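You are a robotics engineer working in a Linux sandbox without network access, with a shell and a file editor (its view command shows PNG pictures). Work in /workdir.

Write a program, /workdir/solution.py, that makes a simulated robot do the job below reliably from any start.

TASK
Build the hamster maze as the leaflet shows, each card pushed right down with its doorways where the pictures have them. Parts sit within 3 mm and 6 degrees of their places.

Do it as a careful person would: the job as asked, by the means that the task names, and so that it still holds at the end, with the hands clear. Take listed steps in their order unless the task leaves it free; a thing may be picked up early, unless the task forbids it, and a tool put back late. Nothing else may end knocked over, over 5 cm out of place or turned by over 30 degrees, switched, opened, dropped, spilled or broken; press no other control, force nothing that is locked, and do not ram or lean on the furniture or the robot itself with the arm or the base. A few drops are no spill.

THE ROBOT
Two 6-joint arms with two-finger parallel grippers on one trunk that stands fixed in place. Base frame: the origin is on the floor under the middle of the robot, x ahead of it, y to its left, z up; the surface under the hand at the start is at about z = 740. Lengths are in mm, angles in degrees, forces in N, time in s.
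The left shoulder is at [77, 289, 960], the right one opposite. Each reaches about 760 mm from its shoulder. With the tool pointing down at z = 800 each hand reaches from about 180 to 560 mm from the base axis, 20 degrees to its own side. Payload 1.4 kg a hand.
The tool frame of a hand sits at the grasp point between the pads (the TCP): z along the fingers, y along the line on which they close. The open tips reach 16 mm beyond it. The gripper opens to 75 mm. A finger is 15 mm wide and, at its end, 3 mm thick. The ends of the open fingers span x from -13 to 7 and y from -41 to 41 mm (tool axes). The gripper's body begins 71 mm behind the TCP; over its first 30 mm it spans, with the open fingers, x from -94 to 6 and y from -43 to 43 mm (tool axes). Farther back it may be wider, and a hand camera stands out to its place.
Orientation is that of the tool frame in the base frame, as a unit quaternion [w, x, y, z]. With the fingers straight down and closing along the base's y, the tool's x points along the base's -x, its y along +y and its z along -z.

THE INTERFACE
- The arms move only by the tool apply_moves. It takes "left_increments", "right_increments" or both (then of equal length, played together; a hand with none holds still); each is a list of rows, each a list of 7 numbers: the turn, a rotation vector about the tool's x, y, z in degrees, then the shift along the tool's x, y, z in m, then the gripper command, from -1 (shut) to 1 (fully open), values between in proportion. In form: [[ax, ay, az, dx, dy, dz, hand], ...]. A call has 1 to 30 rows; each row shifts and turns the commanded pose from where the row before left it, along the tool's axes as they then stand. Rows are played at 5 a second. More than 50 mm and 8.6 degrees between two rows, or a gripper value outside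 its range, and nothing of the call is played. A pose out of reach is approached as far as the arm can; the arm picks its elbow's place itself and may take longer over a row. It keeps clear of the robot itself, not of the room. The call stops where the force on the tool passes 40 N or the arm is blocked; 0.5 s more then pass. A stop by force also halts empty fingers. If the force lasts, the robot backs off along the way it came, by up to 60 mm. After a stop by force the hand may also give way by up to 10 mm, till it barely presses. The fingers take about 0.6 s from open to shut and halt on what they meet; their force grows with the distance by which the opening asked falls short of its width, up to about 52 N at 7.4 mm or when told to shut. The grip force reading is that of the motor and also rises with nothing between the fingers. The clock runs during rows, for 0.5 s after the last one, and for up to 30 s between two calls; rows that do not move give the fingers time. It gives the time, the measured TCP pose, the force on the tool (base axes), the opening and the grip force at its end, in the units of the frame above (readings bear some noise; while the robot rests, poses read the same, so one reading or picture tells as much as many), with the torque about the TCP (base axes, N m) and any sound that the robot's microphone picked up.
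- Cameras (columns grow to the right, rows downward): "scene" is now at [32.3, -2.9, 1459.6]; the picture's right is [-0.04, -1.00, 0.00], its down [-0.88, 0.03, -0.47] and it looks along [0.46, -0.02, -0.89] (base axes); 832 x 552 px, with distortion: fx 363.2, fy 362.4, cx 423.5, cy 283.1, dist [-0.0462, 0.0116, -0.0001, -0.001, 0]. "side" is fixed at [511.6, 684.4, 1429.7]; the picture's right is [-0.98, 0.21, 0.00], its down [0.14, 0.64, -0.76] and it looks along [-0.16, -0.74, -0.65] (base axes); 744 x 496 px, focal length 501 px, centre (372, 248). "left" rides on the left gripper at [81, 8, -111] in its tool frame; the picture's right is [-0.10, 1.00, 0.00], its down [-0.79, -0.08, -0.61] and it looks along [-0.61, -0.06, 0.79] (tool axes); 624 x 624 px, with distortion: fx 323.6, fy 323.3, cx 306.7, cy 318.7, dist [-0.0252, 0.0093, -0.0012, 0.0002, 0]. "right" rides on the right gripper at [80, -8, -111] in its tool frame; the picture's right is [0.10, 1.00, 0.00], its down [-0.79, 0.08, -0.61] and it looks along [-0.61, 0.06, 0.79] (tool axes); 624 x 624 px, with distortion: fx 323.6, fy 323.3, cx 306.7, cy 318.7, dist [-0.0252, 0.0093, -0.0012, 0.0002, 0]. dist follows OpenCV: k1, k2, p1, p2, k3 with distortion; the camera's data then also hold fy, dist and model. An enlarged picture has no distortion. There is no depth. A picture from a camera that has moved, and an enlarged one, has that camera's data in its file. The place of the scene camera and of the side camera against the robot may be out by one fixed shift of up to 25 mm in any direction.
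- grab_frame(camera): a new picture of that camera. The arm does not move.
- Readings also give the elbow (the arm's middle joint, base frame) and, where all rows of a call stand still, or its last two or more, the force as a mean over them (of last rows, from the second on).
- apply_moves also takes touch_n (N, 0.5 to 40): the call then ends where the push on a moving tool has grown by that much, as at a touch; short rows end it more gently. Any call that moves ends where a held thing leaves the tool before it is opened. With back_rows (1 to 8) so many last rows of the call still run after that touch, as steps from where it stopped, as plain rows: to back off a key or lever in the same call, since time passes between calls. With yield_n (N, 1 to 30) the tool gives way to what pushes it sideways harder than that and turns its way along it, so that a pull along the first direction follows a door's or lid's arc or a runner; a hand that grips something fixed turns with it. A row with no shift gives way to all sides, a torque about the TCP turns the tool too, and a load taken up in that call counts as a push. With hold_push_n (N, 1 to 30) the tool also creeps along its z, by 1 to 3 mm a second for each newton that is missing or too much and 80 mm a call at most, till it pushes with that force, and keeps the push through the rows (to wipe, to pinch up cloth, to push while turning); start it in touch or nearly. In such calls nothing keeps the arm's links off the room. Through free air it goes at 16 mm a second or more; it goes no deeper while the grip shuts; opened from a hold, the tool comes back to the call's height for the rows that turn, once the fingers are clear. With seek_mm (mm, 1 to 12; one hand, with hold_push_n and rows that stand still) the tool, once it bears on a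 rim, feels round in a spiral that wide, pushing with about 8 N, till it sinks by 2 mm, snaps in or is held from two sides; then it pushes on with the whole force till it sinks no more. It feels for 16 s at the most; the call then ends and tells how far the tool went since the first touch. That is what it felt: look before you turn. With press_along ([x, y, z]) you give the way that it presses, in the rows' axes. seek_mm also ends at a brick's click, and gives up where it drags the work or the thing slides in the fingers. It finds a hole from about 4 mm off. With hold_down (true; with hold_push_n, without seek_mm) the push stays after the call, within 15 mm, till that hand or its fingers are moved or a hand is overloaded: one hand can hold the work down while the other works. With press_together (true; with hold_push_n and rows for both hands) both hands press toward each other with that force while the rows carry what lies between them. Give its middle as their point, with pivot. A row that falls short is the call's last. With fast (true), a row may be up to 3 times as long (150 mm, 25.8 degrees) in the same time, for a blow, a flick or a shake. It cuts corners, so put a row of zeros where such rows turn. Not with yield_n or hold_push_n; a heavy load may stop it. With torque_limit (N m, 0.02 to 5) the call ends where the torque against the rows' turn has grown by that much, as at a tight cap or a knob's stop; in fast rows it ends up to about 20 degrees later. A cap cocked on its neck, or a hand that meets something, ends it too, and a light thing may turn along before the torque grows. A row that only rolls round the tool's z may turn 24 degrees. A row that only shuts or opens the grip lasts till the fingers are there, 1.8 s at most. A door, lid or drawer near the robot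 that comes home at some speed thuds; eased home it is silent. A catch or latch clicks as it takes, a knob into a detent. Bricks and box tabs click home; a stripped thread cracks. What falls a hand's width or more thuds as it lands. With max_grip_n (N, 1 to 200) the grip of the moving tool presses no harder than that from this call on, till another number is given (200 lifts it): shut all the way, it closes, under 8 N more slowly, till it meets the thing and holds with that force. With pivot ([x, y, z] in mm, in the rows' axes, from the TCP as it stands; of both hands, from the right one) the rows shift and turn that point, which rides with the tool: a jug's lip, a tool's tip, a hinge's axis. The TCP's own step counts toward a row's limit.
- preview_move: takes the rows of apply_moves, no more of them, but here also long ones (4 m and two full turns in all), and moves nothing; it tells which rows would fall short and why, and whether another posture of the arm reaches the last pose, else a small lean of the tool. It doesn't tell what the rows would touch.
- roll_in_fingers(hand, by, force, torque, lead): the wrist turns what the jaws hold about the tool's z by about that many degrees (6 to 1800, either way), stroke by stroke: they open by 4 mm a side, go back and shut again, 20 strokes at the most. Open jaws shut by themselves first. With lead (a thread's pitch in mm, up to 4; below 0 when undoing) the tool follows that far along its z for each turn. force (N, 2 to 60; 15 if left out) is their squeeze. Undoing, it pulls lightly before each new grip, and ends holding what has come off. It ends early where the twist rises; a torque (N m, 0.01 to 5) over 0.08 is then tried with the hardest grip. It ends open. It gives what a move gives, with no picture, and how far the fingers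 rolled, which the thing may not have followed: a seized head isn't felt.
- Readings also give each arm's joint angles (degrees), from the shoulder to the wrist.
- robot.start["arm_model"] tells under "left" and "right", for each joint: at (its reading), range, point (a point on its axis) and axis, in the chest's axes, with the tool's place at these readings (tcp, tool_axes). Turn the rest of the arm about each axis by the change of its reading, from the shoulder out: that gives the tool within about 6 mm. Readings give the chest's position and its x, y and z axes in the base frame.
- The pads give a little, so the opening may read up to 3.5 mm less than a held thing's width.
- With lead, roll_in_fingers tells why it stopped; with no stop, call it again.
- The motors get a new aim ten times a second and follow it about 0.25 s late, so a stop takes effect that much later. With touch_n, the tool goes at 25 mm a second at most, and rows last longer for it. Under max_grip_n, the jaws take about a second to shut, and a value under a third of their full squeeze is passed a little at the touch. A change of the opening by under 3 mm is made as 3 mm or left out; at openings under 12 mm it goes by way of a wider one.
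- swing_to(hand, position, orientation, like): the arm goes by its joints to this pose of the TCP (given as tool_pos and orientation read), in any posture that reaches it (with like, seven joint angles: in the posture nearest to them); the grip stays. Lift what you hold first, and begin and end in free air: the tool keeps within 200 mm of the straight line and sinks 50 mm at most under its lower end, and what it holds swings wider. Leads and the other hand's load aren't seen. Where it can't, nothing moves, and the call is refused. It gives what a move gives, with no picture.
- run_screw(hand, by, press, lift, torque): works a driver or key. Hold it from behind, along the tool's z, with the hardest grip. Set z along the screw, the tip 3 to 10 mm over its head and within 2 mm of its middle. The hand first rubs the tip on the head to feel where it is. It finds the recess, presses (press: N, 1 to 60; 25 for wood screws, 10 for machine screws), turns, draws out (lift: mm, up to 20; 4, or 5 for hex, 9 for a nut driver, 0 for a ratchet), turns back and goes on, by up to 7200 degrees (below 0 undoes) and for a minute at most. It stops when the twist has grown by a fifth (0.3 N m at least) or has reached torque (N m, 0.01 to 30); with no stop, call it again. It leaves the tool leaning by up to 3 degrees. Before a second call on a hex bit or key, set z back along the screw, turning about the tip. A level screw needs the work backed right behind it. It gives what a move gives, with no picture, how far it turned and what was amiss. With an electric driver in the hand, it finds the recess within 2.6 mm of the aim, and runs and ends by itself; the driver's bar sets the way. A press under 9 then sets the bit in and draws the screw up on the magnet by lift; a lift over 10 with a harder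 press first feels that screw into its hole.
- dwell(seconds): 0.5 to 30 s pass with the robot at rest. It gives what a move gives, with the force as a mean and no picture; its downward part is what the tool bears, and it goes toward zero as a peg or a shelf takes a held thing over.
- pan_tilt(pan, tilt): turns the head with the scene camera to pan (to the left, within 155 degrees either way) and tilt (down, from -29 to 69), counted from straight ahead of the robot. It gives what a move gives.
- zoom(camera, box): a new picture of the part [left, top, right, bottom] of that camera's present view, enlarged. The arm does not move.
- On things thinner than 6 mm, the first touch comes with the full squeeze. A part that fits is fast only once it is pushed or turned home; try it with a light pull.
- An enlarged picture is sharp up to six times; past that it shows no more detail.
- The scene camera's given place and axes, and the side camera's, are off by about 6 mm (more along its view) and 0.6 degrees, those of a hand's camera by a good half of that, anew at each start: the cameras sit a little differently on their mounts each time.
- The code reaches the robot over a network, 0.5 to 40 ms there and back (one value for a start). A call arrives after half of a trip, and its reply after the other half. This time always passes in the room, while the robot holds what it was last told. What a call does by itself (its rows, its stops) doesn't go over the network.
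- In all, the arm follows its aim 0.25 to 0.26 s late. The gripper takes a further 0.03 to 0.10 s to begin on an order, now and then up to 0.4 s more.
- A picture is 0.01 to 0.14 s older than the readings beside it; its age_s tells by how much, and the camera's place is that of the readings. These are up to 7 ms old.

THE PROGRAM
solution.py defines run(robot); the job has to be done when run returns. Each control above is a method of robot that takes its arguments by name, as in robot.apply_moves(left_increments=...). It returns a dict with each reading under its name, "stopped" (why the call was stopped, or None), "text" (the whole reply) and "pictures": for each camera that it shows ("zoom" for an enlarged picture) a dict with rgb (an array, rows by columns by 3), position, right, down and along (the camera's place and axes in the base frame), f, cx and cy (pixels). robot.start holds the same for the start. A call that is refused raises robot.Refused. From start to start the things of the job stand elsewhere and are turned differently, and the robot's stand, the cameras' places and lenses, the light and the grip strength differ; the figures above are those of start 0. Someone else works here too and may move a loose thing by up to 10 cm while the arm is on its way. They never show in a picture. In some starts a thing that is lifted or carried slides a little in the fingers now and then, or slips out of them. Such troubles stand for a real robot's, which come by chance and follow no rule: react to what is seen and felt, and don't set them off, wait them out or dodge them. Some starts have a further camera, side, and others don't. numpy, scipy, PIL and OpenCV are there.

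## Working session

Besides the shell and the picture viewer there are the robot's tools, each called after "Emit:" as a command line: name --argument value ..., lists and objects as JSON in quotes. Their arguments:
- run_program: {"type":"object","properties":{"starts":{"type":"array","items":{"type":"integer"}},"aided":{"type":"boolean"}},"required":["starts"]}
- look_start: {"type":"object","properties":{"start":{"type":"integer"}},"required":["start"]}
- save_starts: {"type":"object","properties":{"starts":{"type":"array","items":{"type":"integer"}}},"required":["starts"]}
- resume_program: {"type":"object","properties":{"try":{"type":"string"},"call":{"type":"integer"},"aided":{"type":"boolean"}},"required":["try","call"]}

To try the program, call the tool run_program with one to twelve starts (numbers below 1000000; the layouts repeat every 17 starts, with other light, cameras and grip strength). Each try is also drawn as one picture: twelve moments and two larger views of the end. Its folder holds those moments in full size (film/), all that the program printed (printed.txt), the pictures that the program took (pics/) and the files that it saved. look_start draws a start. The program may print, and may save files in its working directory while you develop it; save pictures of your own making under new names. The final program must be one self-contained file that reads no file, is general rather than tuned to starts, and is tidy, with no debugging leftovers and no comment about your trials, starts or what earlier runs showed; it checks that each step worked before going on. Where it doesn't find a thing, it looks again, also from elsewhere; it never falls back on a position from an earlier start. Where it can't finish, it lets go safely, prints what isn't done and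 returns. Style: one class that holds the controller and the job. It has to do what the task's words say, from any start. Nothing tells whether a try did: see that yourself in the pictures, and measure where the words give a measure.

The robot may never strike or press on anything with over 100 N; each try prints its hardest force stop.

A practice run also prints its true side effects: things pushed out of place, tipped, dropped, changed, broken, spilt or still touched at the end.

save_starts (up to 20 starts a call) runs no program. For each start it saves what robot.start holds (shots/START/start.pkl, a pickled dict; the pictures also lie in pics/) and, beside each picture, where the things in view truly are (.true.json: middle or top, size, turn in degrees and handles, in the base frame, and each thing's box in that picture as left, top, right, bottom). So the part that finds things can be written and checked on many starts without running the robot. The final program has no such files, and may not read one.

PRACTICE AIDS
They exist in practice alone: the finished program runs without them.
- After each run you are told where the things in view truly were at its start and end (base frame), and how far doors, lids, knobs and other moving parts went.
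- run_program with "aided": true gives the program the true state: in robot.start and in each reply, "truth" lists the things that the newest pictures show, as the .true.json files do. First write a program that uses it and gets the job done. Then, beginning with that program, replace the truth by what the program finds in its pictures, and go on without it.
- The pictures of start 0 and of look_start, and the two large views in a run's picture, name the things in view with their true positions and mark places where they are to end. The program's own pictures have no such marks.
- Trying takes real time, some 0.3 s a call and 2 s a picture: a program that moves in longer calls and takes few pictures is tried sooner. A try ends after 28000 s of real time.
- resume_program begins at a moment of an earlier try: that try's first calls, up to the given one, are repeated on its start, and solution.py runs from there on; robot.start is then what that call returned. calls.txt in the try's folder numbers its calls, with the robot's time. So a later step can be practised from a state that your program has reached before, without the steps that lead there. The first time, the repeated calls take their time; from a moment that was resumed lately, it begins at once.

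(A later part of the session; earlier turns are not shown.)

```bash
cd /workdir; cat src/a_geometry.py src/b_model.py src/c_vision.py
```

```text
"""Builds the hamster maze of the leaflet with a two-armed robot.

Lengths are in mm and angles in degrees; a pose is a 4 x 4 matrix. The kit's frame lies on the
board under the middle of the maze, x away from the robot, y to its left, z up. The joint readings
miss the true hand by some degrees, so every fine move is aimed by fitting the kit's edges in
the hand's own picture.
"""
import itertools
from types import SimpleNamespace as Bag

import cv2
import numpy as np
from scipy.spatial.transform import Rotation

# ---------------------------------------------------------------- poses


def turn(vector):
    """Rotation matrix of a rotation vector in degrees."""
    return cv2.Rodrigues(np.radians(np.asarray(vector, float)))[0]


def turn_vector(matrix):
    return np.degrees(Rotation.from_matrix(matrix[:3, :3]).as_rotvec())


def pose(position=(0, 0, 0), rotation=None):
    result = np.eye(4)
    result[:3, 3] = position
    if rotation is not None:
        result[:3, :3] = rotation
    return result


def shift(x=0.0, y=0.0, z=0.0):
    return pose((x, y, z))


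def spin(axis, angle):
    """Pose turned about the x, y or z axis (0, 1, 2); an array of angles gives as many poses."""
    c, s = np.cos(np.radians(angle)), np.sin(np.radians(angle))
    i, j = (axis + 1) % 3, (axis + 2) % 3
    result = np.zeros(np.shape(angle) + (4, 4)) + np.eye(4)
    result[..., i, i], result[..., i, j], result[..., j, i], result[..., j, j] = c, -s, s, c
    return result


def inv(frame):
    return pose(-frame[:3, 3] @ frame[:3, :3], frame[:3, :3].T)


def apply(frame, points):
    return np.asarray(points, float) @ frame[:3, :3].T + frame[:3, 3]


def nudge(step):
    """Pose of a six-vector: shift, then rotation vector."""
    return pose(step[:3], turn(step[3:]))


def gap(frame, other):
    """Six-vector that leads from one pose to the other, in the axes of the first."""
    between = inv(frame) @ other
    return np.r_[between[:3, 3], turn_vector(between)]


def blend(frame, other, share):
    return frame @ nudge(gap(frame, other) * share)


def size(vector):
    return float(np.linalg.norm(vector))


def unit(vector):
    return np.asarray(vector, float) / np.maximum(np.linalg.norm(vector, axis=-1, keepdims=True), 1e-9)


def heading(frame):
    return np.degrees(np.arctan2(frame[1, 0], frame[0, 0]))


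# ---------------------------------------------------------------- the arms

SIDES = {"left": 1, "right": -1}
DOWN = spin(1, 180)
JOINT_LOW = np.array([-148.0, -88, 2, -88, 2, -118])
JOINT_HIGH = np.array([173.0, 118, 175, 88, 178, 118])
UPPER_ARM, FOREARM, FOREARM_RISE, WRIST_DROP = 264.0, 245.0, 60.0, 74.0
WRIST = np.array([-44.0, 0, -166.3])


def links(hand, joints):
    """Poses of the six links, each with its origin on its joint, and of the tool."""
    side, joints = SIDES[hand], np.moveaxis(joints, -1, 0)
    frames = [shift(60, 300 * side, 960) @ spin(2, -side * joints[0])]
    frames.append(frames[-1] @ shift(20) @ spin(1, joints[1]))
    frames.append(frames[-1] @ shift(z=UPPER_ARM) @ spin(1, joints[2] - 90))
    frames.append(frames[-1] @ shift(FOREARM, 0, FOREARM_RISE) @ spin(1, joints[3] - 90))
    frames.append(frames[-1] @ shift(z=-WRIST_DROP) @ spin(0, side * (joints[4] - 90)))
    frames.append(frames[-1] @ spin(2, side * joints[5]))
    frames.append(frames[-1] @ pose(WRIST) @ DOWN)
    return frames


def forward(hand, joints):
    return links(hand, joints)[-1]


def inverse(hand, tool):
    """Joint angles for tool poses (any leading shape) and the reach that is left over, in mm."""
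    side = SIDES[hand]
    axes = tool[..., :3, :3] @ DOWN[:3, :3]
    wrist = tool[..., :3, 3] - axes @ WRIST - [60, 300 * side, 960]
    azimuth = np.arctan2(wrist[..., 1], wrist[..., 0])
    c, s = np.cos(azimuth)[..., None], np.sin(azimuth)[..., None]
    outward = c * axes[..., 0, :] + s * axes[..., 1, :]
    across = c * axes[..., 1, :] - s * axes[..., 0, :]
    pitch = np.arctan2(outward[..., 2], axes[..., 2, 2])
    sway = np.arcsin(np.clip(-across[..., 2], -1, 1))
    roll = np.arctan2(across[..., 0], across[..., 1])
    out = np.hypot(wrist[..., 0], wrist[..., 1]) - 20 + WRIST_DROP * np.sin(pitch)
    up = wrist[..., 2] + WRIST_DROP * np.cos(pitch)
    fore, span = np.hypot(FOREARM, FOREARM_RISE), np.hypot(out, up)
    bend = np.arccos(np.clip((span**2 - UPPER_ARM**2 - fore**2) / (2 * UPPER_ARM * fore), -1, 1))
    shoulder = np.arctan2(out, up) - np.arctan2(fore * np.sin(bend), UPPER_ARM + fore * np.cos(bend))
    elbow = bend + np.arctan2(FOREARM_RISE, FOREARM)
    angles = [-side * azimuth, shoulder, elbow, pitch + np.pi - shoulder - elbow,
              np.pi / 2 + side * sway, side * roll]
    return np.degrees(np.stack(angles, -1)), UPPER_ARM + fore - span


def spare_reach(elbow):
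    """Reach that is left at an angle of the elbow, in mm."""
    fore, bend = np.hypot(FOREARM, FOREARM_RISE), np.radians(elbow) - np.arctan2(FOREARM_RISE, FOREARM)
    return np.sign(bend) * (UPPER_ARM + fore - np.sqrt(UPPER_ARM**2 + fore**2 + 2 * UPPER_ARM * fore * np.cos(bend)))


def reading_pose(reply, hand):
    w, *vector = reply[hand + "_orientation"]
    return pose(reply[hand + "_tool_pos"], Rotation.from_quat([*vector, w]).as_matrix())


def slopes_of(function, values):
    """How a pose changes, in its own axes, with each of the values that it is made from."""
    here = function(values)
    return np.transpose([gap(here, function(values + 0.01 * axis)) / 0.01 for axis in np.eye(len(values))])


def reading_joints(reply, hand):
    """The joint angles as they are read, made finer by the reading of the tool's pose."""
    joints, trust = np.delete(reply[hand + "_joint angles"], 2), np.repeat([0.22, 0.4], 3)
    slopes = slopes_of(lambda values: forward(hand, values), joints) * trust[:, None]
    miss = gap(forward(hand, joints), reading_pose(reply, hand)) * trust
    return joints + np.linalg.solve(slopes.T @ slopes + np.eye(6), slopes.T @ miss)

# ---------------------------------------------------------------- shapes
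# A shape has boxes (middles, axes, halves), which hide and block, and edge samples (points, runs,
# radii), which are looked for in pictures. A sample with a radius lies on a cylinder's outline.


def shape(boxes=(), lines=(), spacing=4.0):
    """boxes: (corner, opposite corner[, pose]); lines: (start, end[, radius])."""
    middles, axes, halves, points, runs, radii = [], [], [], [], [], []
    for low, high, *frame in boxes:
        frame = frame[0] if frame else np.eye(4)
        middles.append(apply(frame, np.add(low, high) / 2))
        axes.append(frame[:3, :3])
        halves.append(np.abs(np.subtract(high, low)) / 2)
    for start, end, *radius in lines:
        run = np.subtract(end, start)
        count = max(1, round(size(run) / spacing))
        points.extend(start + np.outer((np.arange(count) + 0.5) / count, run))
        runs.extend([unit(run)] * count)
        radii.extend((radius or [0]) * count)
    return Bag(middles=np.reshape(middles, (-1, 3)), axes=np.reshape(axes, (-1, 3, 3)),
               halves=np.reshape(halves, (-1, 3)), points=np.reshape(points, (-1, 3)),
               runs=np.reshape(runs, (-1, 3)), radii=np.array(radii, float))


def moved(frame, body):
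    return Bag(middles=apply(frame, body.middles), axes=frame[:3, :3] @ body.axes, halves=body.halves,
               points=apply(frame, body.points), runs=body.runs @ frame[:3, :3].T, radii=body.radii)


def joined(bodies):
    bodies = [shape(), *bodies]
    return Bag(**{key: np.concatenate([vars(body)[key] for body in bodies]) for key in vars(bodies[0])})


def solid(body):
    """A shape without its edges."""
    return Bag(**{**vars(shape()), "middles": body.middles, "axes": body.axes, "halves": body.halves})


def chain(corners):
    return list(zip(corners, corners[1:]))


def rectangle(x0, x1, y0, y1, z):
    return chain([(x0, y0, z), (x1, y0, z), (x1, y1, z), (x0, y1, z), (x0, y0, z)])


def circle(x, y, radius, z, count=24):
    angles = np.linspace(0, 2 * np.pi, count + 1)
    return chain([(x + radius * np.cos(a), y + radius * np.sin(a), z) for a in angles])


def block_lines(low, high):
    (x0, y0, z0), (x1, y1, z1) = low, high
    uprights = [((x, y, z0), (x, y, z1)) for x in (x0, x1) for y in (y0, y1)]
    return rectangle(x0, x1, y0, y1, z0) + rectangle(x0, x1, y0, y1, z1) + uprights


def blocks(boxes):
    return shape(boxes, [line for box in boxes for line in block_lines(*box)])


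def post(x, y, radius, z0, z1):
    """An upright cylinder: boxes within it, and its outline."""
    a, b = radius * np.cos(np.radians(15)), radius * np.sin(np.radians(15))
    boxes = [((-a, -b, z0), (a, b, z1), shift(x, y) @ spin(2, angle)) for angle in range(0, 180, 30)]
    return shape(boxes, [((x, y, z0), (x, y, z1), side * radius) for side in (1, -1)], 3)


FLOOR, WALL_TOP, RACK_TOP, TABLE = 6.0, 62.0, 10.5, -17.0
SOCKET = (104.5, -30.0)
RING = (62.0, -93.0)


def maze_shape():
    boxes = [((-114, -127, 0), (114, 127, FLOOR))]
    lines = rectangle(-95.6, 95.6, -126.6, 126.6, WALL_TOP) + rectangle(-91.5, 91.5, -122.4, 122.4, WALL_TOP)
    lines += rectangle(-91, 91, -122, 122, FLOOR) + block_lines(*boxes[0])
    lines += circle(*RING, 19.15, 9.55) + circle(*RING, 16.65, 9.55)
    lines += circle(*SOCKET, 8.2, 33.5, 12) + circle(*SOCKET, 5.6, 33.5, 12)
    rails = []
    for s in (1, -1):
        boxes += [((s * 91, -127, FLOOR), (s * 96, 127, WALL_TOP)), ((-96, s * 122, FLOOR), (96, s * 127, WALL_TOP))]
        lines += rectangle(-10, 10, s * 67, s * 119, 9.55) + rectangle(-6.7, 6.7, s * 70.3, s * 115.7, 9.55)
        for t in (1, -1):
            ribs = [((s * 91, y + t * 2.35, FLOOR), (s * 85, y + t * 6.45, 55)) for y in (-62, 0, 62)]
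            ribs += [((x + t * 2.35, s * 122, FLOOR), (x + t * 6.45, s * 116, 55)) for x in (-31, 31)]
            lines += [line for rib in ribs for line in block_lines(*rib)[8:]]
            for y in (-62, 0, 62):
                lines += rectangle(s * 91, s * 85, y + t * 4.1, y + t * 6.45, 60)
            for x in (-31, 31):
                lines += rectangle(x + t * 4.1, x + t * 6.45, s * 122, s * 116, 60)
            boxes += [(low, (*high[:2], 60)) for low, high in ribs]
            boxes += [((t * 6.7, s * 67, FLOOR), (t * 10, s * 119, 9.55)),
                      ((-10, s * 93 + t * 22.7, FLOOR), (10, s * 93 + t * 26, 9.55)),
                      ((s * 96, t * 25 - s * 93, FLOOR), (s * 101, t * 30 - s * 93, 54))]
            rails.append(((s * 101, t * 19.5 - s * 93, FLOOR), (s * 105, t * 30 - s * 93, 54)))
    return joined([shape(boxes, lines), blocks(rails), post(*SOCKET, 8.2, FLOOR, 33.5)])


def board_shape():
    boxes = []
    for s in (1, -1):
        boxes += [((s * 114.7, -24, 0), (s * 126.5, 24, 9.6)), ((-24, s * 127.7, 0), (24, s * 139.4, 9.6))]
        boxes += [((-100, y + s * 2.4, 0), (130, y + s * 7.4, 10.5)) for y in (190, 252)]
        boxes += [((-50, y + s * 2.4, 0), (120, y + s * 7.4, 10.5)) for y in (-180, -232, -284)]
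        boxes += [((x + s * 2.4, -365, 0), (x + s * 7.4, -325, 10.5)) for x in (0, 75)]
    lines = rectangle(-150, 150, -390, 390, 0) + rectangle(-150, 150, -390, 390, TABLE)
    lines += rectangle(-145, -127, 250, 370, 0) + circle(100, 345, 10.4, 20.2, 12)
    return joined([shape([((-150, -390, TABLE), (150, 390, 0))], lines), blocks(boxes), post(100, 345, 10.4, 0, 20.2)])


def card_shape(half, height, doors=(), top_slits=(), low_slits=()):
    """A card with its origin in the middle of its lower edge, x along it and z up."""
    lower = [[(x - 18, 0)] + [(x - 18 * np.cos(a), 18 + 18 * np.sin(a)) for a in np.linspace(0, np.pi, 13)]
             + [(x + 18, 0)] for x in doors]
    lower += [[(x - 2.5, 0), (x - 2.5, 28.3), (x + 2.5, 28.3), (x + 2.5, 0)] for x in low_slits]
    upper = [[(x + 4, height), (x + 2.5, height - 4), (x + 2.5, 27.5), (x - 2.5, 27.5), (x - 2.5, height - 4),
              (x - 4, height)] for x in sorted(top_slits, reverse=True)]
    corners = [(-half, 0), *sum(sorted(lower), []), (half, 0), (half, height), *sum(upper, []),
               (-half, height), (-half, 0)]
    lines = [line for y in (-2, 2) for line in chain([(x, y, z) for x, z in corners])]
    lines += [((x, -2, z), (x, 2, z)) for x in (-half, half) for z in (0, height)]
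    return shape([((-half, -2, 0), (half, 2, height))], lines)


def hurdle_shape():
    half = [(5, 0), (6, 1.45), (6, 15.5), (4.1, 18)]
    profile = half + [(-y, z) for y, z in half[::-1]] + half[:1]
    lines = [line for x in (-22, 22) for line in chain([(x, y, z) for y, z in profile])]
    lines += [((-22, y, z), (22, y, z)) for y, z in profile[1:]]
    lines += [((x, y, 1.5), (x, y, 15.5)) for y in (-6.05, 6.05) for x in np.arange(-17.5, 18, 7)]
    boxes = [((-22, -y, low), (22, y, high)) for y, low, high in ((6, 1.45, 15.5), (5, 0, 16.8), (4.1, 0, 18))]
    return shape(boxes, lines, 2.5)


def cup_shape():
    lines = [line for radius, z in ((15.6, 22), (12.5, 21.7), (12, 3), (14.1, -0.1)) for line in circle(0, 0, radius, z, 36)]
    wall = []
    for radius, low, high in ((14.95, 0.8, 8), (15.3, 8, 14.5), (15.6, 14.5, 22)):
        wall += [((12.8, -0.259 * radius, low), (0.966 * radius, 0.259 * radius, high), spin(2, a)) for a in range(0, 360, 30)]
        lines += [((0, 0, low), (0, 0, high), side * radius) for side in (1, -1)]
    return joined([shape(wall, lines, 3), solid(post(0, 0, 14.1, 0, 2.5))])


def flag_shape():
    pennant = shape([((4, -0.5, 93), (20, 0.5, 105)), ((20, -0.5, 98), (36, 0.5, 100))],
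                    chain([(4, 0, 112), (40, 0, 99), (4, 0, 86)]), 1.5)
    return joined([post(0, 0, 4, 0, 115), pennant, shape(lines=circle(0, 0, 4, 0.3, 8) + circle(0, 0, 4, 115, 8))])


def leaflet_shape():
    """The leaflet on its easel as a stair of boxes, with its origin in the middle of its foot."""
    stair = [((152 * share + 1, -210, 0), (195, 210, 265 * (share + 0.05))) for share in np.arange(0, 1, 0.05)]
    return shape(stair + [((-10, -212, 0), (2, 212, 8))], chain([(0, -210, 1), (0, 210, 1), (152, 210, 265), (152, -210, 265), (0, -210, 1)]), 8)


# A finger's outline from its tip upward: z, x of its back, thickness. Its front lies at x = 7.
FINGER = np.array([(16, -5, 2.5), (8, -12, 4), (0, -19, 5.5), (-10, -29, 8.5), (-20, -39, 12), (-28, -48, 15.5),
                   (-35, -57, 19), (-45, -77, 24), (-51, -94, 27), (-68, -94, 27)])
PALM = [((-94, -45, -87), (7, 45, -62)), ((-88, -32, -205), (-10, 32, -87))]
PLATFORM = ((-100, -425, 800), (162, 425, 872))
CAMERA_MOUNT = [((-14, -10, -128), (72, 10, -118)), ((70, -22, -138), (102, 22, -104))]


def hand_shape(width):
    boxes = [((back, s * width / 2, z0), (7, s * (width / 2 + thick), z1))
             for s in (1, -1) for (z0, _, _), (z1, back, thick) in zip(FINGER, FINGER[1:])]
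    return shape(boxes + PALM)


def finger_outline(width):
    """The edges of the fingers that the hand's camera sees against the background."""
    front = [(5.9, 1.7, 15), (5.9, 3.35, 8), (6, 4.65, 0), (7.3, 5, -8), (7.55, 6.3, -16), (7.8, 10.3, -26),
< truncated lines 331-530 >
...ep.copy()
        slopes, misses, weights = [np.zeros((0, 6))], [np.zeros(0)], [np.zeros(0)]
        trials = [anchor @ nudge(step + 0.01 * axis) @ inv(pose(pivot)) for axis in np.eye(6)]
        for view, (points, runs) in zip(views, seen):
            if len(points):
                spots, normals = traces(view, frame, points, runs)
                offsets, clear = find_steps(view, spots, normals, reach)
                moves = np.array([project(view, apply(trial, points)) - spots for trial in trials])
                slopes.append(np.einsum("knj,nj->nk", moves, normals) / 0.01)
                misses.append(offsets)
                weights.append(clear)
        slopes, misses, weights = np.vstack(slopes), np.concatenate(misses), np.concatenate(weights)
        change, scale = np.zeros(6), max(0.5, reach / 4)
        for width in (3 * scale, 2 * scale, scale, scale):
            trust = weights / (1 + ((misses - slopes @ change) / width)**2)**2 / (2 * scale)**2
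            normal = slopes.T @ (slopes * trust[:, None]) + prior
            change = np.linalg.solve(normal, slopes.T @ (trust * misses) - prior @ step)
        step = step + change
        frame = anchor @ nudge(step) @ inv(pose(pivot))
    found = np.minimum(1, 2 * weights) * (np.abs(misses - slopes @ change) < reaches[-1] / 2)
    return Bag(pose=frame, share=found.sum() / max(1, len(found)), count=found.sum(), blind=len(found) < 25, step=step,
               doubt=np.sqrt(np.diag(np.linalg.inv(normal))))


def edge_maps(view, width):
    """For six directions of the normal, how near each pixel lies to such an edge (1 on it)."""
    if width in view.maps:
        return view.maps[width]
    dx, dy = (cv2.Sobel(view.smooth, cv2.CV_32F, *order) / 4 for order in ((1, 0), (0, 1)))
    xx, xy, yy = (cv2.blur((a * b).sum(2), (5, 5)) for a, b in ((dx, dx), (dx, dy), (dy, dy)))
    direction = np.arctan2(2 * xy, xx - yy) / 2
    strong = np.hypot(2 * xy, xx - yy) / (view.smooth.mean(2) + 15) > 4
    maps = []
    for k in range(6):
        aligned = np.cos(2 * (direction - k * np.pi / 6)) > 0.6
        distance = cv2.distanceTransform((~(strong & aligned)).astype(np.uint8), cv2.DIST_L2, 3)
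        maps.append(np.exp(-(np.minimum(distance, 50) / width)**2))
    view.maps[width] = np.array(maps)
    return view.maps[width]


def edge_scores(view, body, start, trials, width):
    """How well a shape's edges meet the picture's at each of many poses near a start (0 to 1)."""
    points, runs = in_sight(view, body, start, 350)
    if len(points) < 10:
        return np.zeros(len(trials))
    normals = traces(view, start, points, runs)[1]
    bins = np.round(np.arctan2(normals[:, 1], normals[:, 0]) / (np.pi / 6)).astype(int) % 6
    spots = pixels(view, carried(inv(view.camera) @ np.asarray(trials), points))
    inside = within(view, spots, 0)
    column, row = np.moveaxis(np.where(inside[..., None], np.round(spots), 0).astype(int), -1, 0)
    return np.where(inside, edge_maps(view, width)[bins, row, column], 0.3).mean(1)


def board_green(rgb):
    red, green, blue = np.moveaxis(rgb + 4, -1, 0)
    return (green > 1.04 * red) & (green > 0.98 * blue) & (blue > 0.55 * green) & (green < 2 * red) & (green > 25)


def plan_view(view, mask, z, low, high, cell):
    """A mask as it falls on a level plane, between two corners; rows run along x and columns along y."""
    x, y = np.meshgrid(*(np.arange(a, b, cell) for a, b in zip(low, high)), indexing="ij")
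    spots = project(view, np.stack([x, y, np.full(x.shape, z)], -1))
    return np.where(within(view, spots), sample(mask.astype(np.float32), spots), 0).astype(np.float32)


def board_poses(view, z):
    """Likely poses of the board in a picture, from its green around the maze."""
    cell, low = 6, (-100, -900)
    green = plan_view(view, board_green(view.smooth), z, low, (1100, 900), cell)
    x, y = np.meshgrid(np.arange(-330, 331, cell), np.arange(-480, 481, cell), indexing="ij")
    found = []
    for angle in range(-24, 25, 2):
        u, v = np.abs(np.moveaxis(apply(spin(2, -angle), np.stack([x, y, 0 * x], -1)), -1, 0)[:2])
        pattern = np.where((u < 150) & (v < 390), 1, -1.0 * ((u < 190) & (v < 430))) - 2 * ((u < 110) & (v < 120))
        _, score, _, (column, row) = cv2.minMaxLoc(cv2.matchTemplate(green, pattern.astype(np.float32), cv2.TM_CCORR))
        found.append((-score, angle, low[0] + 330 + row * cell, low[1] + 480 + column * cell))
    return [shift(x, y, z) @ spin(2, angle) for _, angle, x, y in sorted(found)[:3]]


def search(view, body, start, trials, spread, width, pivot=(0, 0, 0), enough=0.75, count=4):
    """Fit a shape from the best few trial poses that differ; gives the best fit."""
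    fits, tried = [], []
    for trial in np.asarray(trials)[np.argsort(-edge_scores(view, body, start, trials, width))]:
        if all(np.abs(gap(trial, other) / spread).max() > 0.5 for other in tried):
            tried.append(trial)
            fits.append(fit_edges([view], body, trial, spread, [2.5 * width, 1.5 * width, 5, 3, 2, 2], pivot, 800))
            if len(fits) == count or fits[-1].share > enough:
                break
    return max(fits, key=lambda fit: fit.share)


def likely_poses(view, body, anchor, covariance):
    """Poses of a shape that meet a picture best, drawn from a doubt about an anchor and narrowed round by round."""
    chance, steps = np.random.default_rng(0), np.zeros((1, 6))
    for share, width in ((1, 9), (0.4, 6), (0.15, 4)):
        scatter = chance.normal(size=(len(steps), 1800 // len(steps), 6)) @ np.linalg.cholesky(covariance).T
        steps = (steps[:, None] + share * scatter).reshape(-1, 6)
        trials = np.array([anchor @ nudge(step) @ inv(anchor) for step in steps])
        best = np.argsort(-edge_scores(view, body, np.eye(4), trials, width))[:30]
        steps = steps[best]
    return trials[best]


def fit_kit(view, kit, tool, covariance):
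    """The kit's pose in a hand's picture, given the doubt about the hand; a weak fit is tried again from round about."""
    doubt, pivot = np.sqrt(np.diag(covariance)), tool[:3, 3]
    spread = np.repeat([2 + 2 * doubt[:3].max(), 0.6 + 2 * doubt[3:].max()], 3)
    fits = [fit_edges([view], kit, np.eye(4), spread, [10, 6, 4, 3, 2, 2], pivot)]
    for wide in (1.2, 2):
        if max(fit.share for fit in fits) < 0.78:
            trials = likely_poses(view, kit, tool, wide**2 * (covariance + np.diag([9, 9, 9, 0.5, 0.5, 0.5])))
            fits.append(search(view, kit, np.eye(4), trials, np.maximum(spread, [8, 8, 8, 2, 2, 2]), 4, pivot, 0.78))
    for step in np.vstack([np.eye(3), -np.eye(3)]) * 4:
        best = max(fits, key=lambda fit: fit.share)
        if best.share < 0.78:
            fits.append(fit_edges([view], kit, pose(step) @ best.pose, spread + 2, [6, 5, 4, 3, 2, 2], pivot))
    return max(fits, key=lambda fit: fit.share)


def scale_at(view, point):
    """Pixels to the mm at a point."""
    return view.focal[0] / max(40, apply(inv(view.camera), point)[2])


def reaches_at(scale, widest):
    """Search widths in pixels, round by round, from so many mm down."""
    return np.maximum(2, scale * np.geomspace(widest, 0.6, 6))


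def wary(view, start, found, middle):
    """A found pose, less its shift from the start along a flat line of sight, which a picture tells poorly."""
    sight = unit(apply(start, middle) - view.camera[:3, 3])
    flat = unit(sight * [1, 1, 0])
    along = flat @ (apply(found, middle) - apply(start, middle))
    return pose(-flat * along * np.interp(-sight[2], [0.25, 0.6], [1, 0])) @ found


def cup_purple(view):
    red, green, blue = np.moveaxis(view.smooth + 4, -1, 0)
    return ((red > 1.2 * green) & (blue > 1.15 * green) & (blue > 0.62 * red) & (red > 24)).astype(np.float32)


def hurdle_paint(view):
    """The hurdles' orange (2) and their white (1), which is bluer than what lies round it."""
    red, green, blue = np.moveaxis(view.smooth + 4, -1, 0)
    span = min(151, int(30 * scale_at(view, on_level(view, np.array(red.shape[::-1]) / 2, 0)[0])) | 1)
    around = cv2.morphologyEx(blue, cv2.MORPH_OPEN, np.ones((span, span), np.uint8))
    white = (blue > 1.25 * around) & (blue > 0.66 * red) & (red > 0.95 * green) & (blue > 60) & (green > 0.8 * blue)
    return np.maximum(white, 2 * ((red > 1.85 * green) & (green > 1.2 * blue) & (red > 50))).astype(np.float32)


def paint_map(view, part):
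    if part.paint not in view.maps:
        view.maps[part.paint] = part.paint(view)
    return view.maps[part.paint]


def sightings(view, part, painted, low, high, count):
    """Points between two corners where the view shows the most of a part's paint that no known thing accounts for."""
    cell, level, eye = 2, 9, view.camera[:3, 3]
    plan = cv2.morphologyEx(plan_view(view, paint_map(view, part), level, low, high, cell), cv2.MORPH_OPEN, np.ones((2, 2), np.uint8))
    cells = np.argwhere(plan > 0)
    points = np.c_[cells * cell + low, np.full(len(cells), level)]
    on_board, on_table = (eye + (points - eye) * (z - eye[2]) / (level - eye[2]) for z in (0, TABLE))
    on_label = (np.abs(on_board[:, :2] - [-136, 310]) < [13, 64]).all(1)
    plan[tuple(cells[on_label].T)] *= np.where(plan[tuple(cells[on_label].T)] > 1.2, 1, 0.15)
    plan[tuple(cells[hidden(eye, points, view.screen, 2) | hidden(eye, on_table, painted, 3)].T)] = 0
    density, found = cv2.GaussianBlur(plan, (0, 0), 9 / cell), []
    while len(found) < count and density.max() > 0.1:
        row, column = np.unravel_index(density.argmax(), density.shape)
        found.append(np.array([low[0] + row * cell, low[1] + column * cell, level]))
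        cv2.circle(density, (int(column), int(row)), 26 // cell, 0, -1)
    return found


def paint_cover(view, part, points):
    """Share of some points that show a part's paint."""
    spots = project(view, points)
    return np.where(within(view, spots, 0), np.minimum(1, sample(paint_map(view, part), spots)), 0.3).mean(-1)


def can_rest(part, frames, relief, give):
    """At which of some poses a part would stay: not sunk into anything, and borne all round its middle."""
    points = carried(frames, part.skin)
    result = headroom(relief, points, -3).min(1) > -give
    touching = headroom(relief, points[result], 3) < give
    around = np.array([spin(2, angle)[:3, 0] for angle in range(0, 360, 45)]).T
    spans = (points[result] - carried(frames[result], part.middle[None])) @ around
    result[result] = np.where(touching[..., None], spans, -9).max(1).min(1) > -1
    return result


def locate(view, part, point, relief):
    """The poses that a loose part seen about a point may have, best first, from all the ways in which it can rest."""
    spot, scale, trials = project(view, point), scale_at(view, point), []
    grid = np.array([shift(x, y) for x in range(-14, 15, 2) for y in range(-14, 15, 2)])
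    for rest, level in itertools.product(part.rests, (TABLE, 0, FLOOR)):
        start = pose(on_level(view, spot, level - apply(rest, part.skin)[:, 2].min())[0]) @ rest
        borne = part.skin[apply(rest, part.skin)[:, 2].argmin()] if leaning(part, rest) else part.middle
        below = carried(grid @ start, borne[None])[:, 0] * [1, 1, 0] + [0, 0, level]
        frames = (grid @ start)[(headroom(relief, below, 3) < 1) & (headroom(relief, below, -3) > -1)]
        frames = frames[can_rest(part, frames, relief, 2)] if len(frames) else frames
        if len(frames):
            scores = edge_scores(view, part.shape, start, frames, round(1 + 1.2 * scale))
            scores += 0.5 * paint_cover(view, part, carried(frames, part.core))
            trials.append((scores.max() - 0.1 * leaning(part, rest), frames[scores.argmax()]))
    trials = distinct(part, [Bag(score=score, pose=frame) for score, frame in trials], 9, 12)
    fits = [refine(view, part, trial.pose, 3) for trial in trials]
    fits += [] if part.pose is None else [refine(view, part, part.pose, 3)]
    flip = pose(part.middle) @ spin(0, 180) @ pose(-part.middle)
    fits += [refine(view, part, fit.pose @ flip, 2) for fit in distinct(part, fits, 6, 2)]
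    fits = [polish(view, part, fit) for fit in distinct(part, fits, 6, 5)]
    for fit in fits:
        fit.score -= 0.2 * (not can_rest(part, fit.pose[None], relief, 2.5)[0]) + part.rarely_upturned * (fit.pose[2, 2] < -0.9)
    return distinct(part, fits, 6, 4)


def distinct(part, fits, apart, count):
    """The best few of some fits whose poses are so many mm apart."""
    kept = []
    for fit in sorted(fits, key=lambda fit: -fit.score):
        if len(kept) < count and all(unlike(part, fit.pose, other.pose) > apart for other in kept):
            kept.append(fit)
    return kept


def leaning(part, frame):
    """Whether a part at a pose lies on none of its faces."""
    return np.abs((frame @ part.twins)[:, 2, :3]).max() < np.cos(np.radians(6))


def laid_flat(view, part, frame):
    """A nearly flat pose made quite flat, and moved along the line of sight onto the nearest level."""
    frame = max(frame @ part.twins, key=lambda twin: np.abs(twin[2, :3]).max())
    middle, up = apply(frame, part.middle), frame[:3, :3] @ np.round(frame[2, :3])
    flat = pose(rotation=turn(np.degrees(np.cross(up, (0, 0, 1)))) @ frame[:3, :3]) @ pose(-part.middle)
    height = -apply(flat, part.skin)[:, 2].min()
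    level = min((TABLE, 0, FLOOR), key=lambda level: abs(level + height - middle[2]))
    return pose(on_level(view, project(view, middle), level + height)[0]) @ flat


def unlike(part, frame, other):
    """The most by which a part's points differ between two poses, in mm."""
    return np.linalg.norm(carried(frame @ part.twins, part.skin) - apply(other, part.skin), axis=-1).max(1).min()


def refine(view, part, start, doubt):
    """Fit a loose part near a pose; one that lies flat stays so. The score also counts its paint."""
    middle = pose(apply(start, part.middle))
    body, scale = moved(inv(middle) @ start, part.shape), scale_at(view, middle[:3, 3])
    free = leaning(part, start)
    spread = np.array([1, 1, 1, 3, 3, 3] if free else [1, 1, 0.1, 0.05, 0.05, 3]) * doubt
    fit = fit_edges([view], body, middle, spread, reaches_at(scale, 1.2 * doubt))
    fit.pose = middle @ nudge(fit.step * (1 if free else [1, 1, 0, 0, 0, 1])) @ inv(middle) @ start
    if free and not leaning(part, fit.pose):
        return refine(view, part, laid_flat(view, part, fit.pose), 1.5)
    core = apply(fit.pose, part.core)
    core = core[~hidden(view.camera[:3, 3], core, view.screen)]
    fit.cover = paint_cover(view, part, core) if len(core) else 0
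    fit.score = fit.share * fit.count / (fit.count + 12) + 0.3 * fit.cover - 0.1 * free
    return fit


def polish(view, part, fit):
    """Try a weak fit again from all round, as it may have caught on the wrong edges."""
    starts = [shift(*spin(2, angle)[:2, 0] * 2.5) @ fit.pose for angle in range(0, 360, 60) if fit.share < 0.75]
    return max([fit] + [refine(view, part, start, 1.5) for start in starts], key=lambda fit: fit.score)
```

```bash
cd /workdir; sed -n 160,270p src/b_model.py; sed -n 1,115p src/c_vision.py
```

```text
FINGER = np.array([(16, -5, 2.5), (8, -12, 4), (0, -19, 5.5), (-10, -29, 8.5), (-20, -39, 12), (-28, -48, 15.5),
                   (-35, -57, 19), (-45, -77, 24), (-51, -94, 27), (-68, -94, 27)])
PALM = [((-94, -45, -87), (7, 45, -62)), ((-88, -32, -205), (-10, 32, -87))]
PLATFORM = ((-100, -425, 800), (162, 425, 872))
CAMERA_MOUNT = [((-14, -10, -128), (72, 10, -118)), ((70, -22, -138), (102, 22, -104))]


def hand_shape(width):
    boxes = [((back, s * width / 2, z0), (7, s * (width / 2 + thick), z1))
             for s in (1, -1) for (z0, _, _), (z1, back, thick) in zip(FINGER, FINGER[1:])]
    return shape(boxes + PALM)


def finger_outline(width):
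    """The edges of the fingers that the hand's camera sees against the background."""
    front = [(5.9, 1.7, 15), (5.9, 3.35, 8), (6, 4.65, 0), (7.3, 5, -8), (7.55, 6.3, -16), (7.8, 10.3, -26),
             (7.8, 14.4, -36), (7.8, 18.6, -46)]
    back = [(-4, 0, 15), (-10.3, 0, 8), (-17.7, 0, 0), (-27.9, 0.65, -12), (-38.6, 1.35, -24), (-48, 1.75, -36)]
    tip = [(7, 0.3, 11.1), (7, 0.9, 11.1), (7, 1.5, 11.1)]
    return shape(lines=[line for s in (1, -1) for edge in (front, back, tip)
                        for line in chain([(x, s * (width / 2 + y), z) for x, y, z in edge])], spacing=2)


def finger_points(width):
    """Points along the edges of the fingers, in the tool's frame."""
    lines = []
    for s in (1, -1):
        rings = [[(x, s * (width / 2 + depth), z) for x, depth in ((7, 0), (7, thick), (back, thick), (back, 0), (7, 0))]
                 for z, back, thick in FINGER]
        lines += [line for rail in list(zip(*rings))[:4] for line in chain(rail)]
        lines += chain(rings[0]) + [(ring[1], ring[2]) for ring in rings[1:-1:2]]
    return shape(lines=lines, spacing=6).points


def palm_points():
    """Points on the rest of the hand."""
    lines = [line for box in PALM + CAMERA_MOUNT for line in block_lines(*box)]
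    lines += [((-94, y, -62), (7, y, -62)) for y in (-22, 0, 22)] + [((7, 0, -62), (7, 0, -118)), ((0, 0, -118), (102, 0, -104))]
    return np.vstack([shape(lines=lines, spacing=14).points, shape(lines=rectangle(-94, 7, -45, 45, -62), spacing=3.8).points])


def hand_corners(width):
    """The points of a hand that stand out most."""
    fingers = [(x, width / 2 + thick, z) for z, back, thick in FINGER[[0, 5, 8]] for x in (7, back)]
    rest = [(102, 18, -104), (72, 18, -104), (102, 20, -138), (40, 10, -118), (7, 45, -62), (7, 45, -87), (-94, 45, -62)]
    return np.array([(x, s * y, z) for x, y, z in fingers + rest for s in (1, -1)])


def arm_shape(hand, joints):
    frames = links(hand, joints)
    return shape([((-50, -50, -40), (50, 50, 310), frames[1]), ((-40, -45, -10), (290, 45, 105), frames[2]),
                  ((-45, -45, -110), (75, 45, 40), frames[3])] + [(*box, frames[6]) for box in CAMERA_MOUNT])


def distances(points, body):
    """Distance of each point from the nearest box of a shape."""
    over = np.abs(np.einsum("...ni,nij->...nj", points[..., None, :] - body.middles, body.axes)) - body.halves
    return np.linalg.norm(np.maximum(over, 0), axis=-1).min(-1)


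def corners_of(body):
    signs = np.array(list(itertools.product((-1, 1), repeat=3)))
    return body.middles[:, None] + np.einsum("nij,nkj->nki", body.axes, signs * body.halves[:, None])


RELIEF_LOW, RELIEF_SIZE = np.array([-620, -800]), (1100, 1650)


def relief_of(body):
    """Height map of a shape over the table, a cell to the mm; keyed by how far it has been widened."""
    heights = np.full(RELIEF_SIZE, TABLE, np.float32)
    for corners in sorted(corners_of(body), key=lambda box: box[:, 2].max()):
        outline = cv2.convexHull(np.round((corners[:, :2] - RELIEF_LOW)[:, ::-1] * 16).astype(np.int32))
        cv2.fillConvexPoly(heights, outline, max(TABLE, corners[:, 2].max()), shift=4)
    return {0: heights}


def headroom(relief, points, wide):
    """How far points lie above all that stands, with that made so many mm wider (or narrower)."""
    if wide not in relief:
        disc = cv2.getStructuringElement(cv2.MORPH_ELLIPSE, (2 * abs(wide) + 1,) * 2)
        relief[wide] = (cv2.dilate if wide > 0 else cv2.erode)(relief[0], disc)
    row, column = (np.clip(points[..., k] - RELIEF_LOW[k] + 0.5, 0, RELIEF_SIZE[k] - 1).astype(np.intp) for k in (0, 1))
    return points[..., 2] - relief[wide][row, column]


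def carried(frames, points):
    """Points as each of many poses carries them."""
    return points @ np.swapaxes(frames[..., :3, :3], -1, -2) + frames[..., None, :3, 3]


def hidden(eye, points, body, grow=-0.15):
    """Which points a shape hides from the eye."""
    result = np.zeros(len(points), bool)
    if not len(points):
        return result
    rays, ahead = (points - eye).T, unit(points.mean(0) - eye)
    cone = np.arccos(np.clip(unit(rays.T) @ ahead, -1, 1)).max()
    share = (np.linalg.norm(body.halves, axis=1) + 2 * abs(grow)) / np.linalg.norm(body.middles - eye, axis=1)
    near = (share > 1) | (np.arccos(np.clip(unit(body.middles - eye) @ ahead, -1, 1)) < cone + np.arcsin(share.clip(0, 1)))
    with np.errstate(divide="ignore", invalid="ignore"):
        for middle, axes, half in zip(body.middles[near], body.axes[near], body.halves[near] + grow):
            origin, slope = ((eye - middle) @ axes)[:, None], 1 / (axes.T @ rays)
            first, second = (-half[:, None] - origin) * slope, (half[:, None] - origin) * slope
            enter, leave = np.minimum(first, second).max(0), np.maximum(first, second).min(0)
            result |= (enter < leave) & (enter < 1) & (leave > 0)
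    return result

# ---------------------------------------------------------------- pictures


def make_view(picture):
    """A picture with its lens; camera is the camera's pose, and screen what stands in its way."""
    left, _, right = np.linalg.svd(np.transpose([picture["right"], picture["down"], picture["along"]]))
    rgb = np.asarray(picture["rgb"], np.float32)
    camera = pose(picture["position"], left @ right)
    return Bag(rgb=rgb, smooth=cv2.GaussianBlur(rgb, (0, 0), 0.7), camera=camera, given=camera,
               focal=np.array([picture["f"], picture.get("fy", picture["f"])]), screen=shape(), maps={},
               centre=np.array([picture["cx"], picture["cy"]]) - 0.5, lens=np.array(picture.get("dist", [0] * 5), float))


def pixels(view, local):
    """Pixels of points given in the camera's axes."""
    depth = np.maximum(local[..., 2], 1e-3)
    x, y = np.clip(local[..., 0] / depth, -2, 2), np.clip(local[..., 1] / depth, -2, 2)
    k1, k2, p1, p2, k3 = view.lens
    r = x * x + y * y
    gain = 1 + r * (k1 + r * (k2 + r * k3))
    bent = [x * gain + 2 * p1 * x * y + p2 * (r + 2 * x * x), y * gain + p1 * (r + 2 * y * y) + 2 * p2 * x * y]
    return np.stack(bent, -1) * view.focal + view.centre


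def project(view, points):
    return pixels(view, apply(inv(view.camera), points))


def rays(view, spots):
    matrix = np.array([[view.focal[0], 0, view.centre[0]], [0, view.focal[1], view.centre[1]], [0, 0, 1]])
    flat = cv2.undistortPoints(np.reshape(spots, (-1, 1, 2)).astype(float), matrix, view.lens)[:, 0]
    return unit(np.c_[flat, np.ones(len(flat))] @ view.camera[:3, :3].T)


def on_level(view, spots, z):
    """Where the rays through pixels meet a level plane."""
    eye, along = view.camera[:3, 3], rays(view, spots)
    return eye + along * ((z - eye[2]) / np.minimum(along[:, 2], -1e-3))[:, None]


def within(view, spots, margin=4):
    return ((spots > margin) & (spots < np.array(view.rgb.shape[1::-1]) - 1 - margin)).all(-1)


def sample(image, spots):
    """Values of an image between its pixels."""
    flat = spots.reshape(-1, 2).astype(np.float32)
    padded = np.resize(flat, (len(flat) // 1024 + 1, 1024, 2))
    values = cv2.remap(image, padded, None, cv2.INTER_LINEAR, borderMode=cv2.BORDER_REPLICATE)
    return values.reshape(-1, *image.shape[2:])[:len(flat)].reshape(spots.shape[:-1] + image.shape[2:])


def in_sight(view, body, frame, limit=1500):
    """Edge samples of a shape at a pose that the view shows: points and runs in the shape's frame."""
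    eye = apply(inv(frame), view.camera[:3, 3])
    sight = unit(body.points - eye)
    across = np.cross(body.runs, sight)
    points = body.points + unit(across) * body.radii[:, None]
    chosen = np.nonzero(within(view, project(view, apply(frame, points))) & (np.linalg.norm(across, axis=1) > 0.2))[0]
    chosen = chosen[~hidden(view.camera[:3, 3], apply(frame, points[chosen]), view.screen, 0)]
    chosen = chosen[~hidden(eye, points[chosen], body)]
    if len(chosen) > limit:
        chosen = chosen[np.linspace(0, len(chosen) - 1, limit).astype(int)]
    return points[chosen], body.runs[chosen]


def traces(view, frame, points, runs):
    """Pixels of edge samples, and the normals of their edges in the picture."""
    spots = project(view, apply(frame, points))
    along = unit(project(view, apply(frame, points + runs * 0.5)) - spots)
    return spots, along[:, ::-1] * [1, -1]


def find_steps(view, spots, normals, reach):
    """Offsets along the normals to the likeliest step in colour, and how clear each is (0 to 1)."""
    offsets = np.arange(-np.ceil(reach) - 2, np.ceil(reach) + 2.1, 0.5 if reach < 5 else 1)
    step = offsets[1] - offsets[0]
    grid = (spots[:, None, None] + normals[:, None, None] * offsets[:, None, None]
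            + (normals[:, ::-1] * [1, -1])[:, None, None] * np.arange(-2, 3)[:, None])
    profile = sample(view.smooth, grid).mean(2)
    span = round(1 / step)
    change = profile[:, 2 * span:] - profile[:, :-2 * span]
    level = (profile[:, 2 * span:] + profile[:, :-2 * span]).mean(2) / 2
    strength = np.linalg.norm(change, axis=2) / np.sqrt(level + 15)
    offsets = offsets[span + 1:-span - 1]
    before, here, after = strength[:, :-2], strength[:, 1:-1], strength[:, 2:]
    peaks = (here > before) & (here >= after) & (np.abs(offsets) <= reach)
    clear = peaks * np.clip((here - 0.5) / 2.5, 0, 1)
    best = np.argmax(clear * here**0.3 * np.exp(-(offsets / reach)**2), 1)
    rows = np.arange(len(spots))
    before, here, after = before[rows, best], here[rows, best], after[rows, best]
    fine = np.clip((before - after) / (2 * (before + after - 2 * here) - 1e-9), -0.5, 0.5)
    return offsets[best] + fine * step, clear[rows, best]


def fit_edges(views, body, start, spread, reaches, pivot=(0, 0, 0), limit=1500):
    """Fit a shape's pose to the edges in pictures.

    spread is the doubt about the starting pose (three shifts, three turns about the pivot, in the shape's
    axes), and reaches are the search widths in pixels, round by round. Gives the pose, the share and
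    number of edge samples that were found in place, whether too few were in sight, and the doubt that is left.
    """
    anchor, step = start @ pose(pivot), np.zeros(6)
    prior = np.diag(1 / np.square(spread))
    frame, seen, last = start, [], np.full(6, np.inf)
    for reach in reaches:
        if np.abs(step - last).max() > 1:
            seen, last = [in_sight(view, body, frame, limit) for view in views], step.copy()
        slopes, misses, weights = [np.zeros((0, 6))], [np.zeros(0)], [np.zeros(0)]
        trials = [anchor @ nudge(step + 0.01 * axis) @ inv(pose(pivot)) for axis in np.eye(6)]
        for view, (points, runs) in zip(views, seen):
            if len(points):
                spots, normals = traces(view, frame, points, runs)
                offsets, clear = find_steps(view, spots, normals, reach)
```

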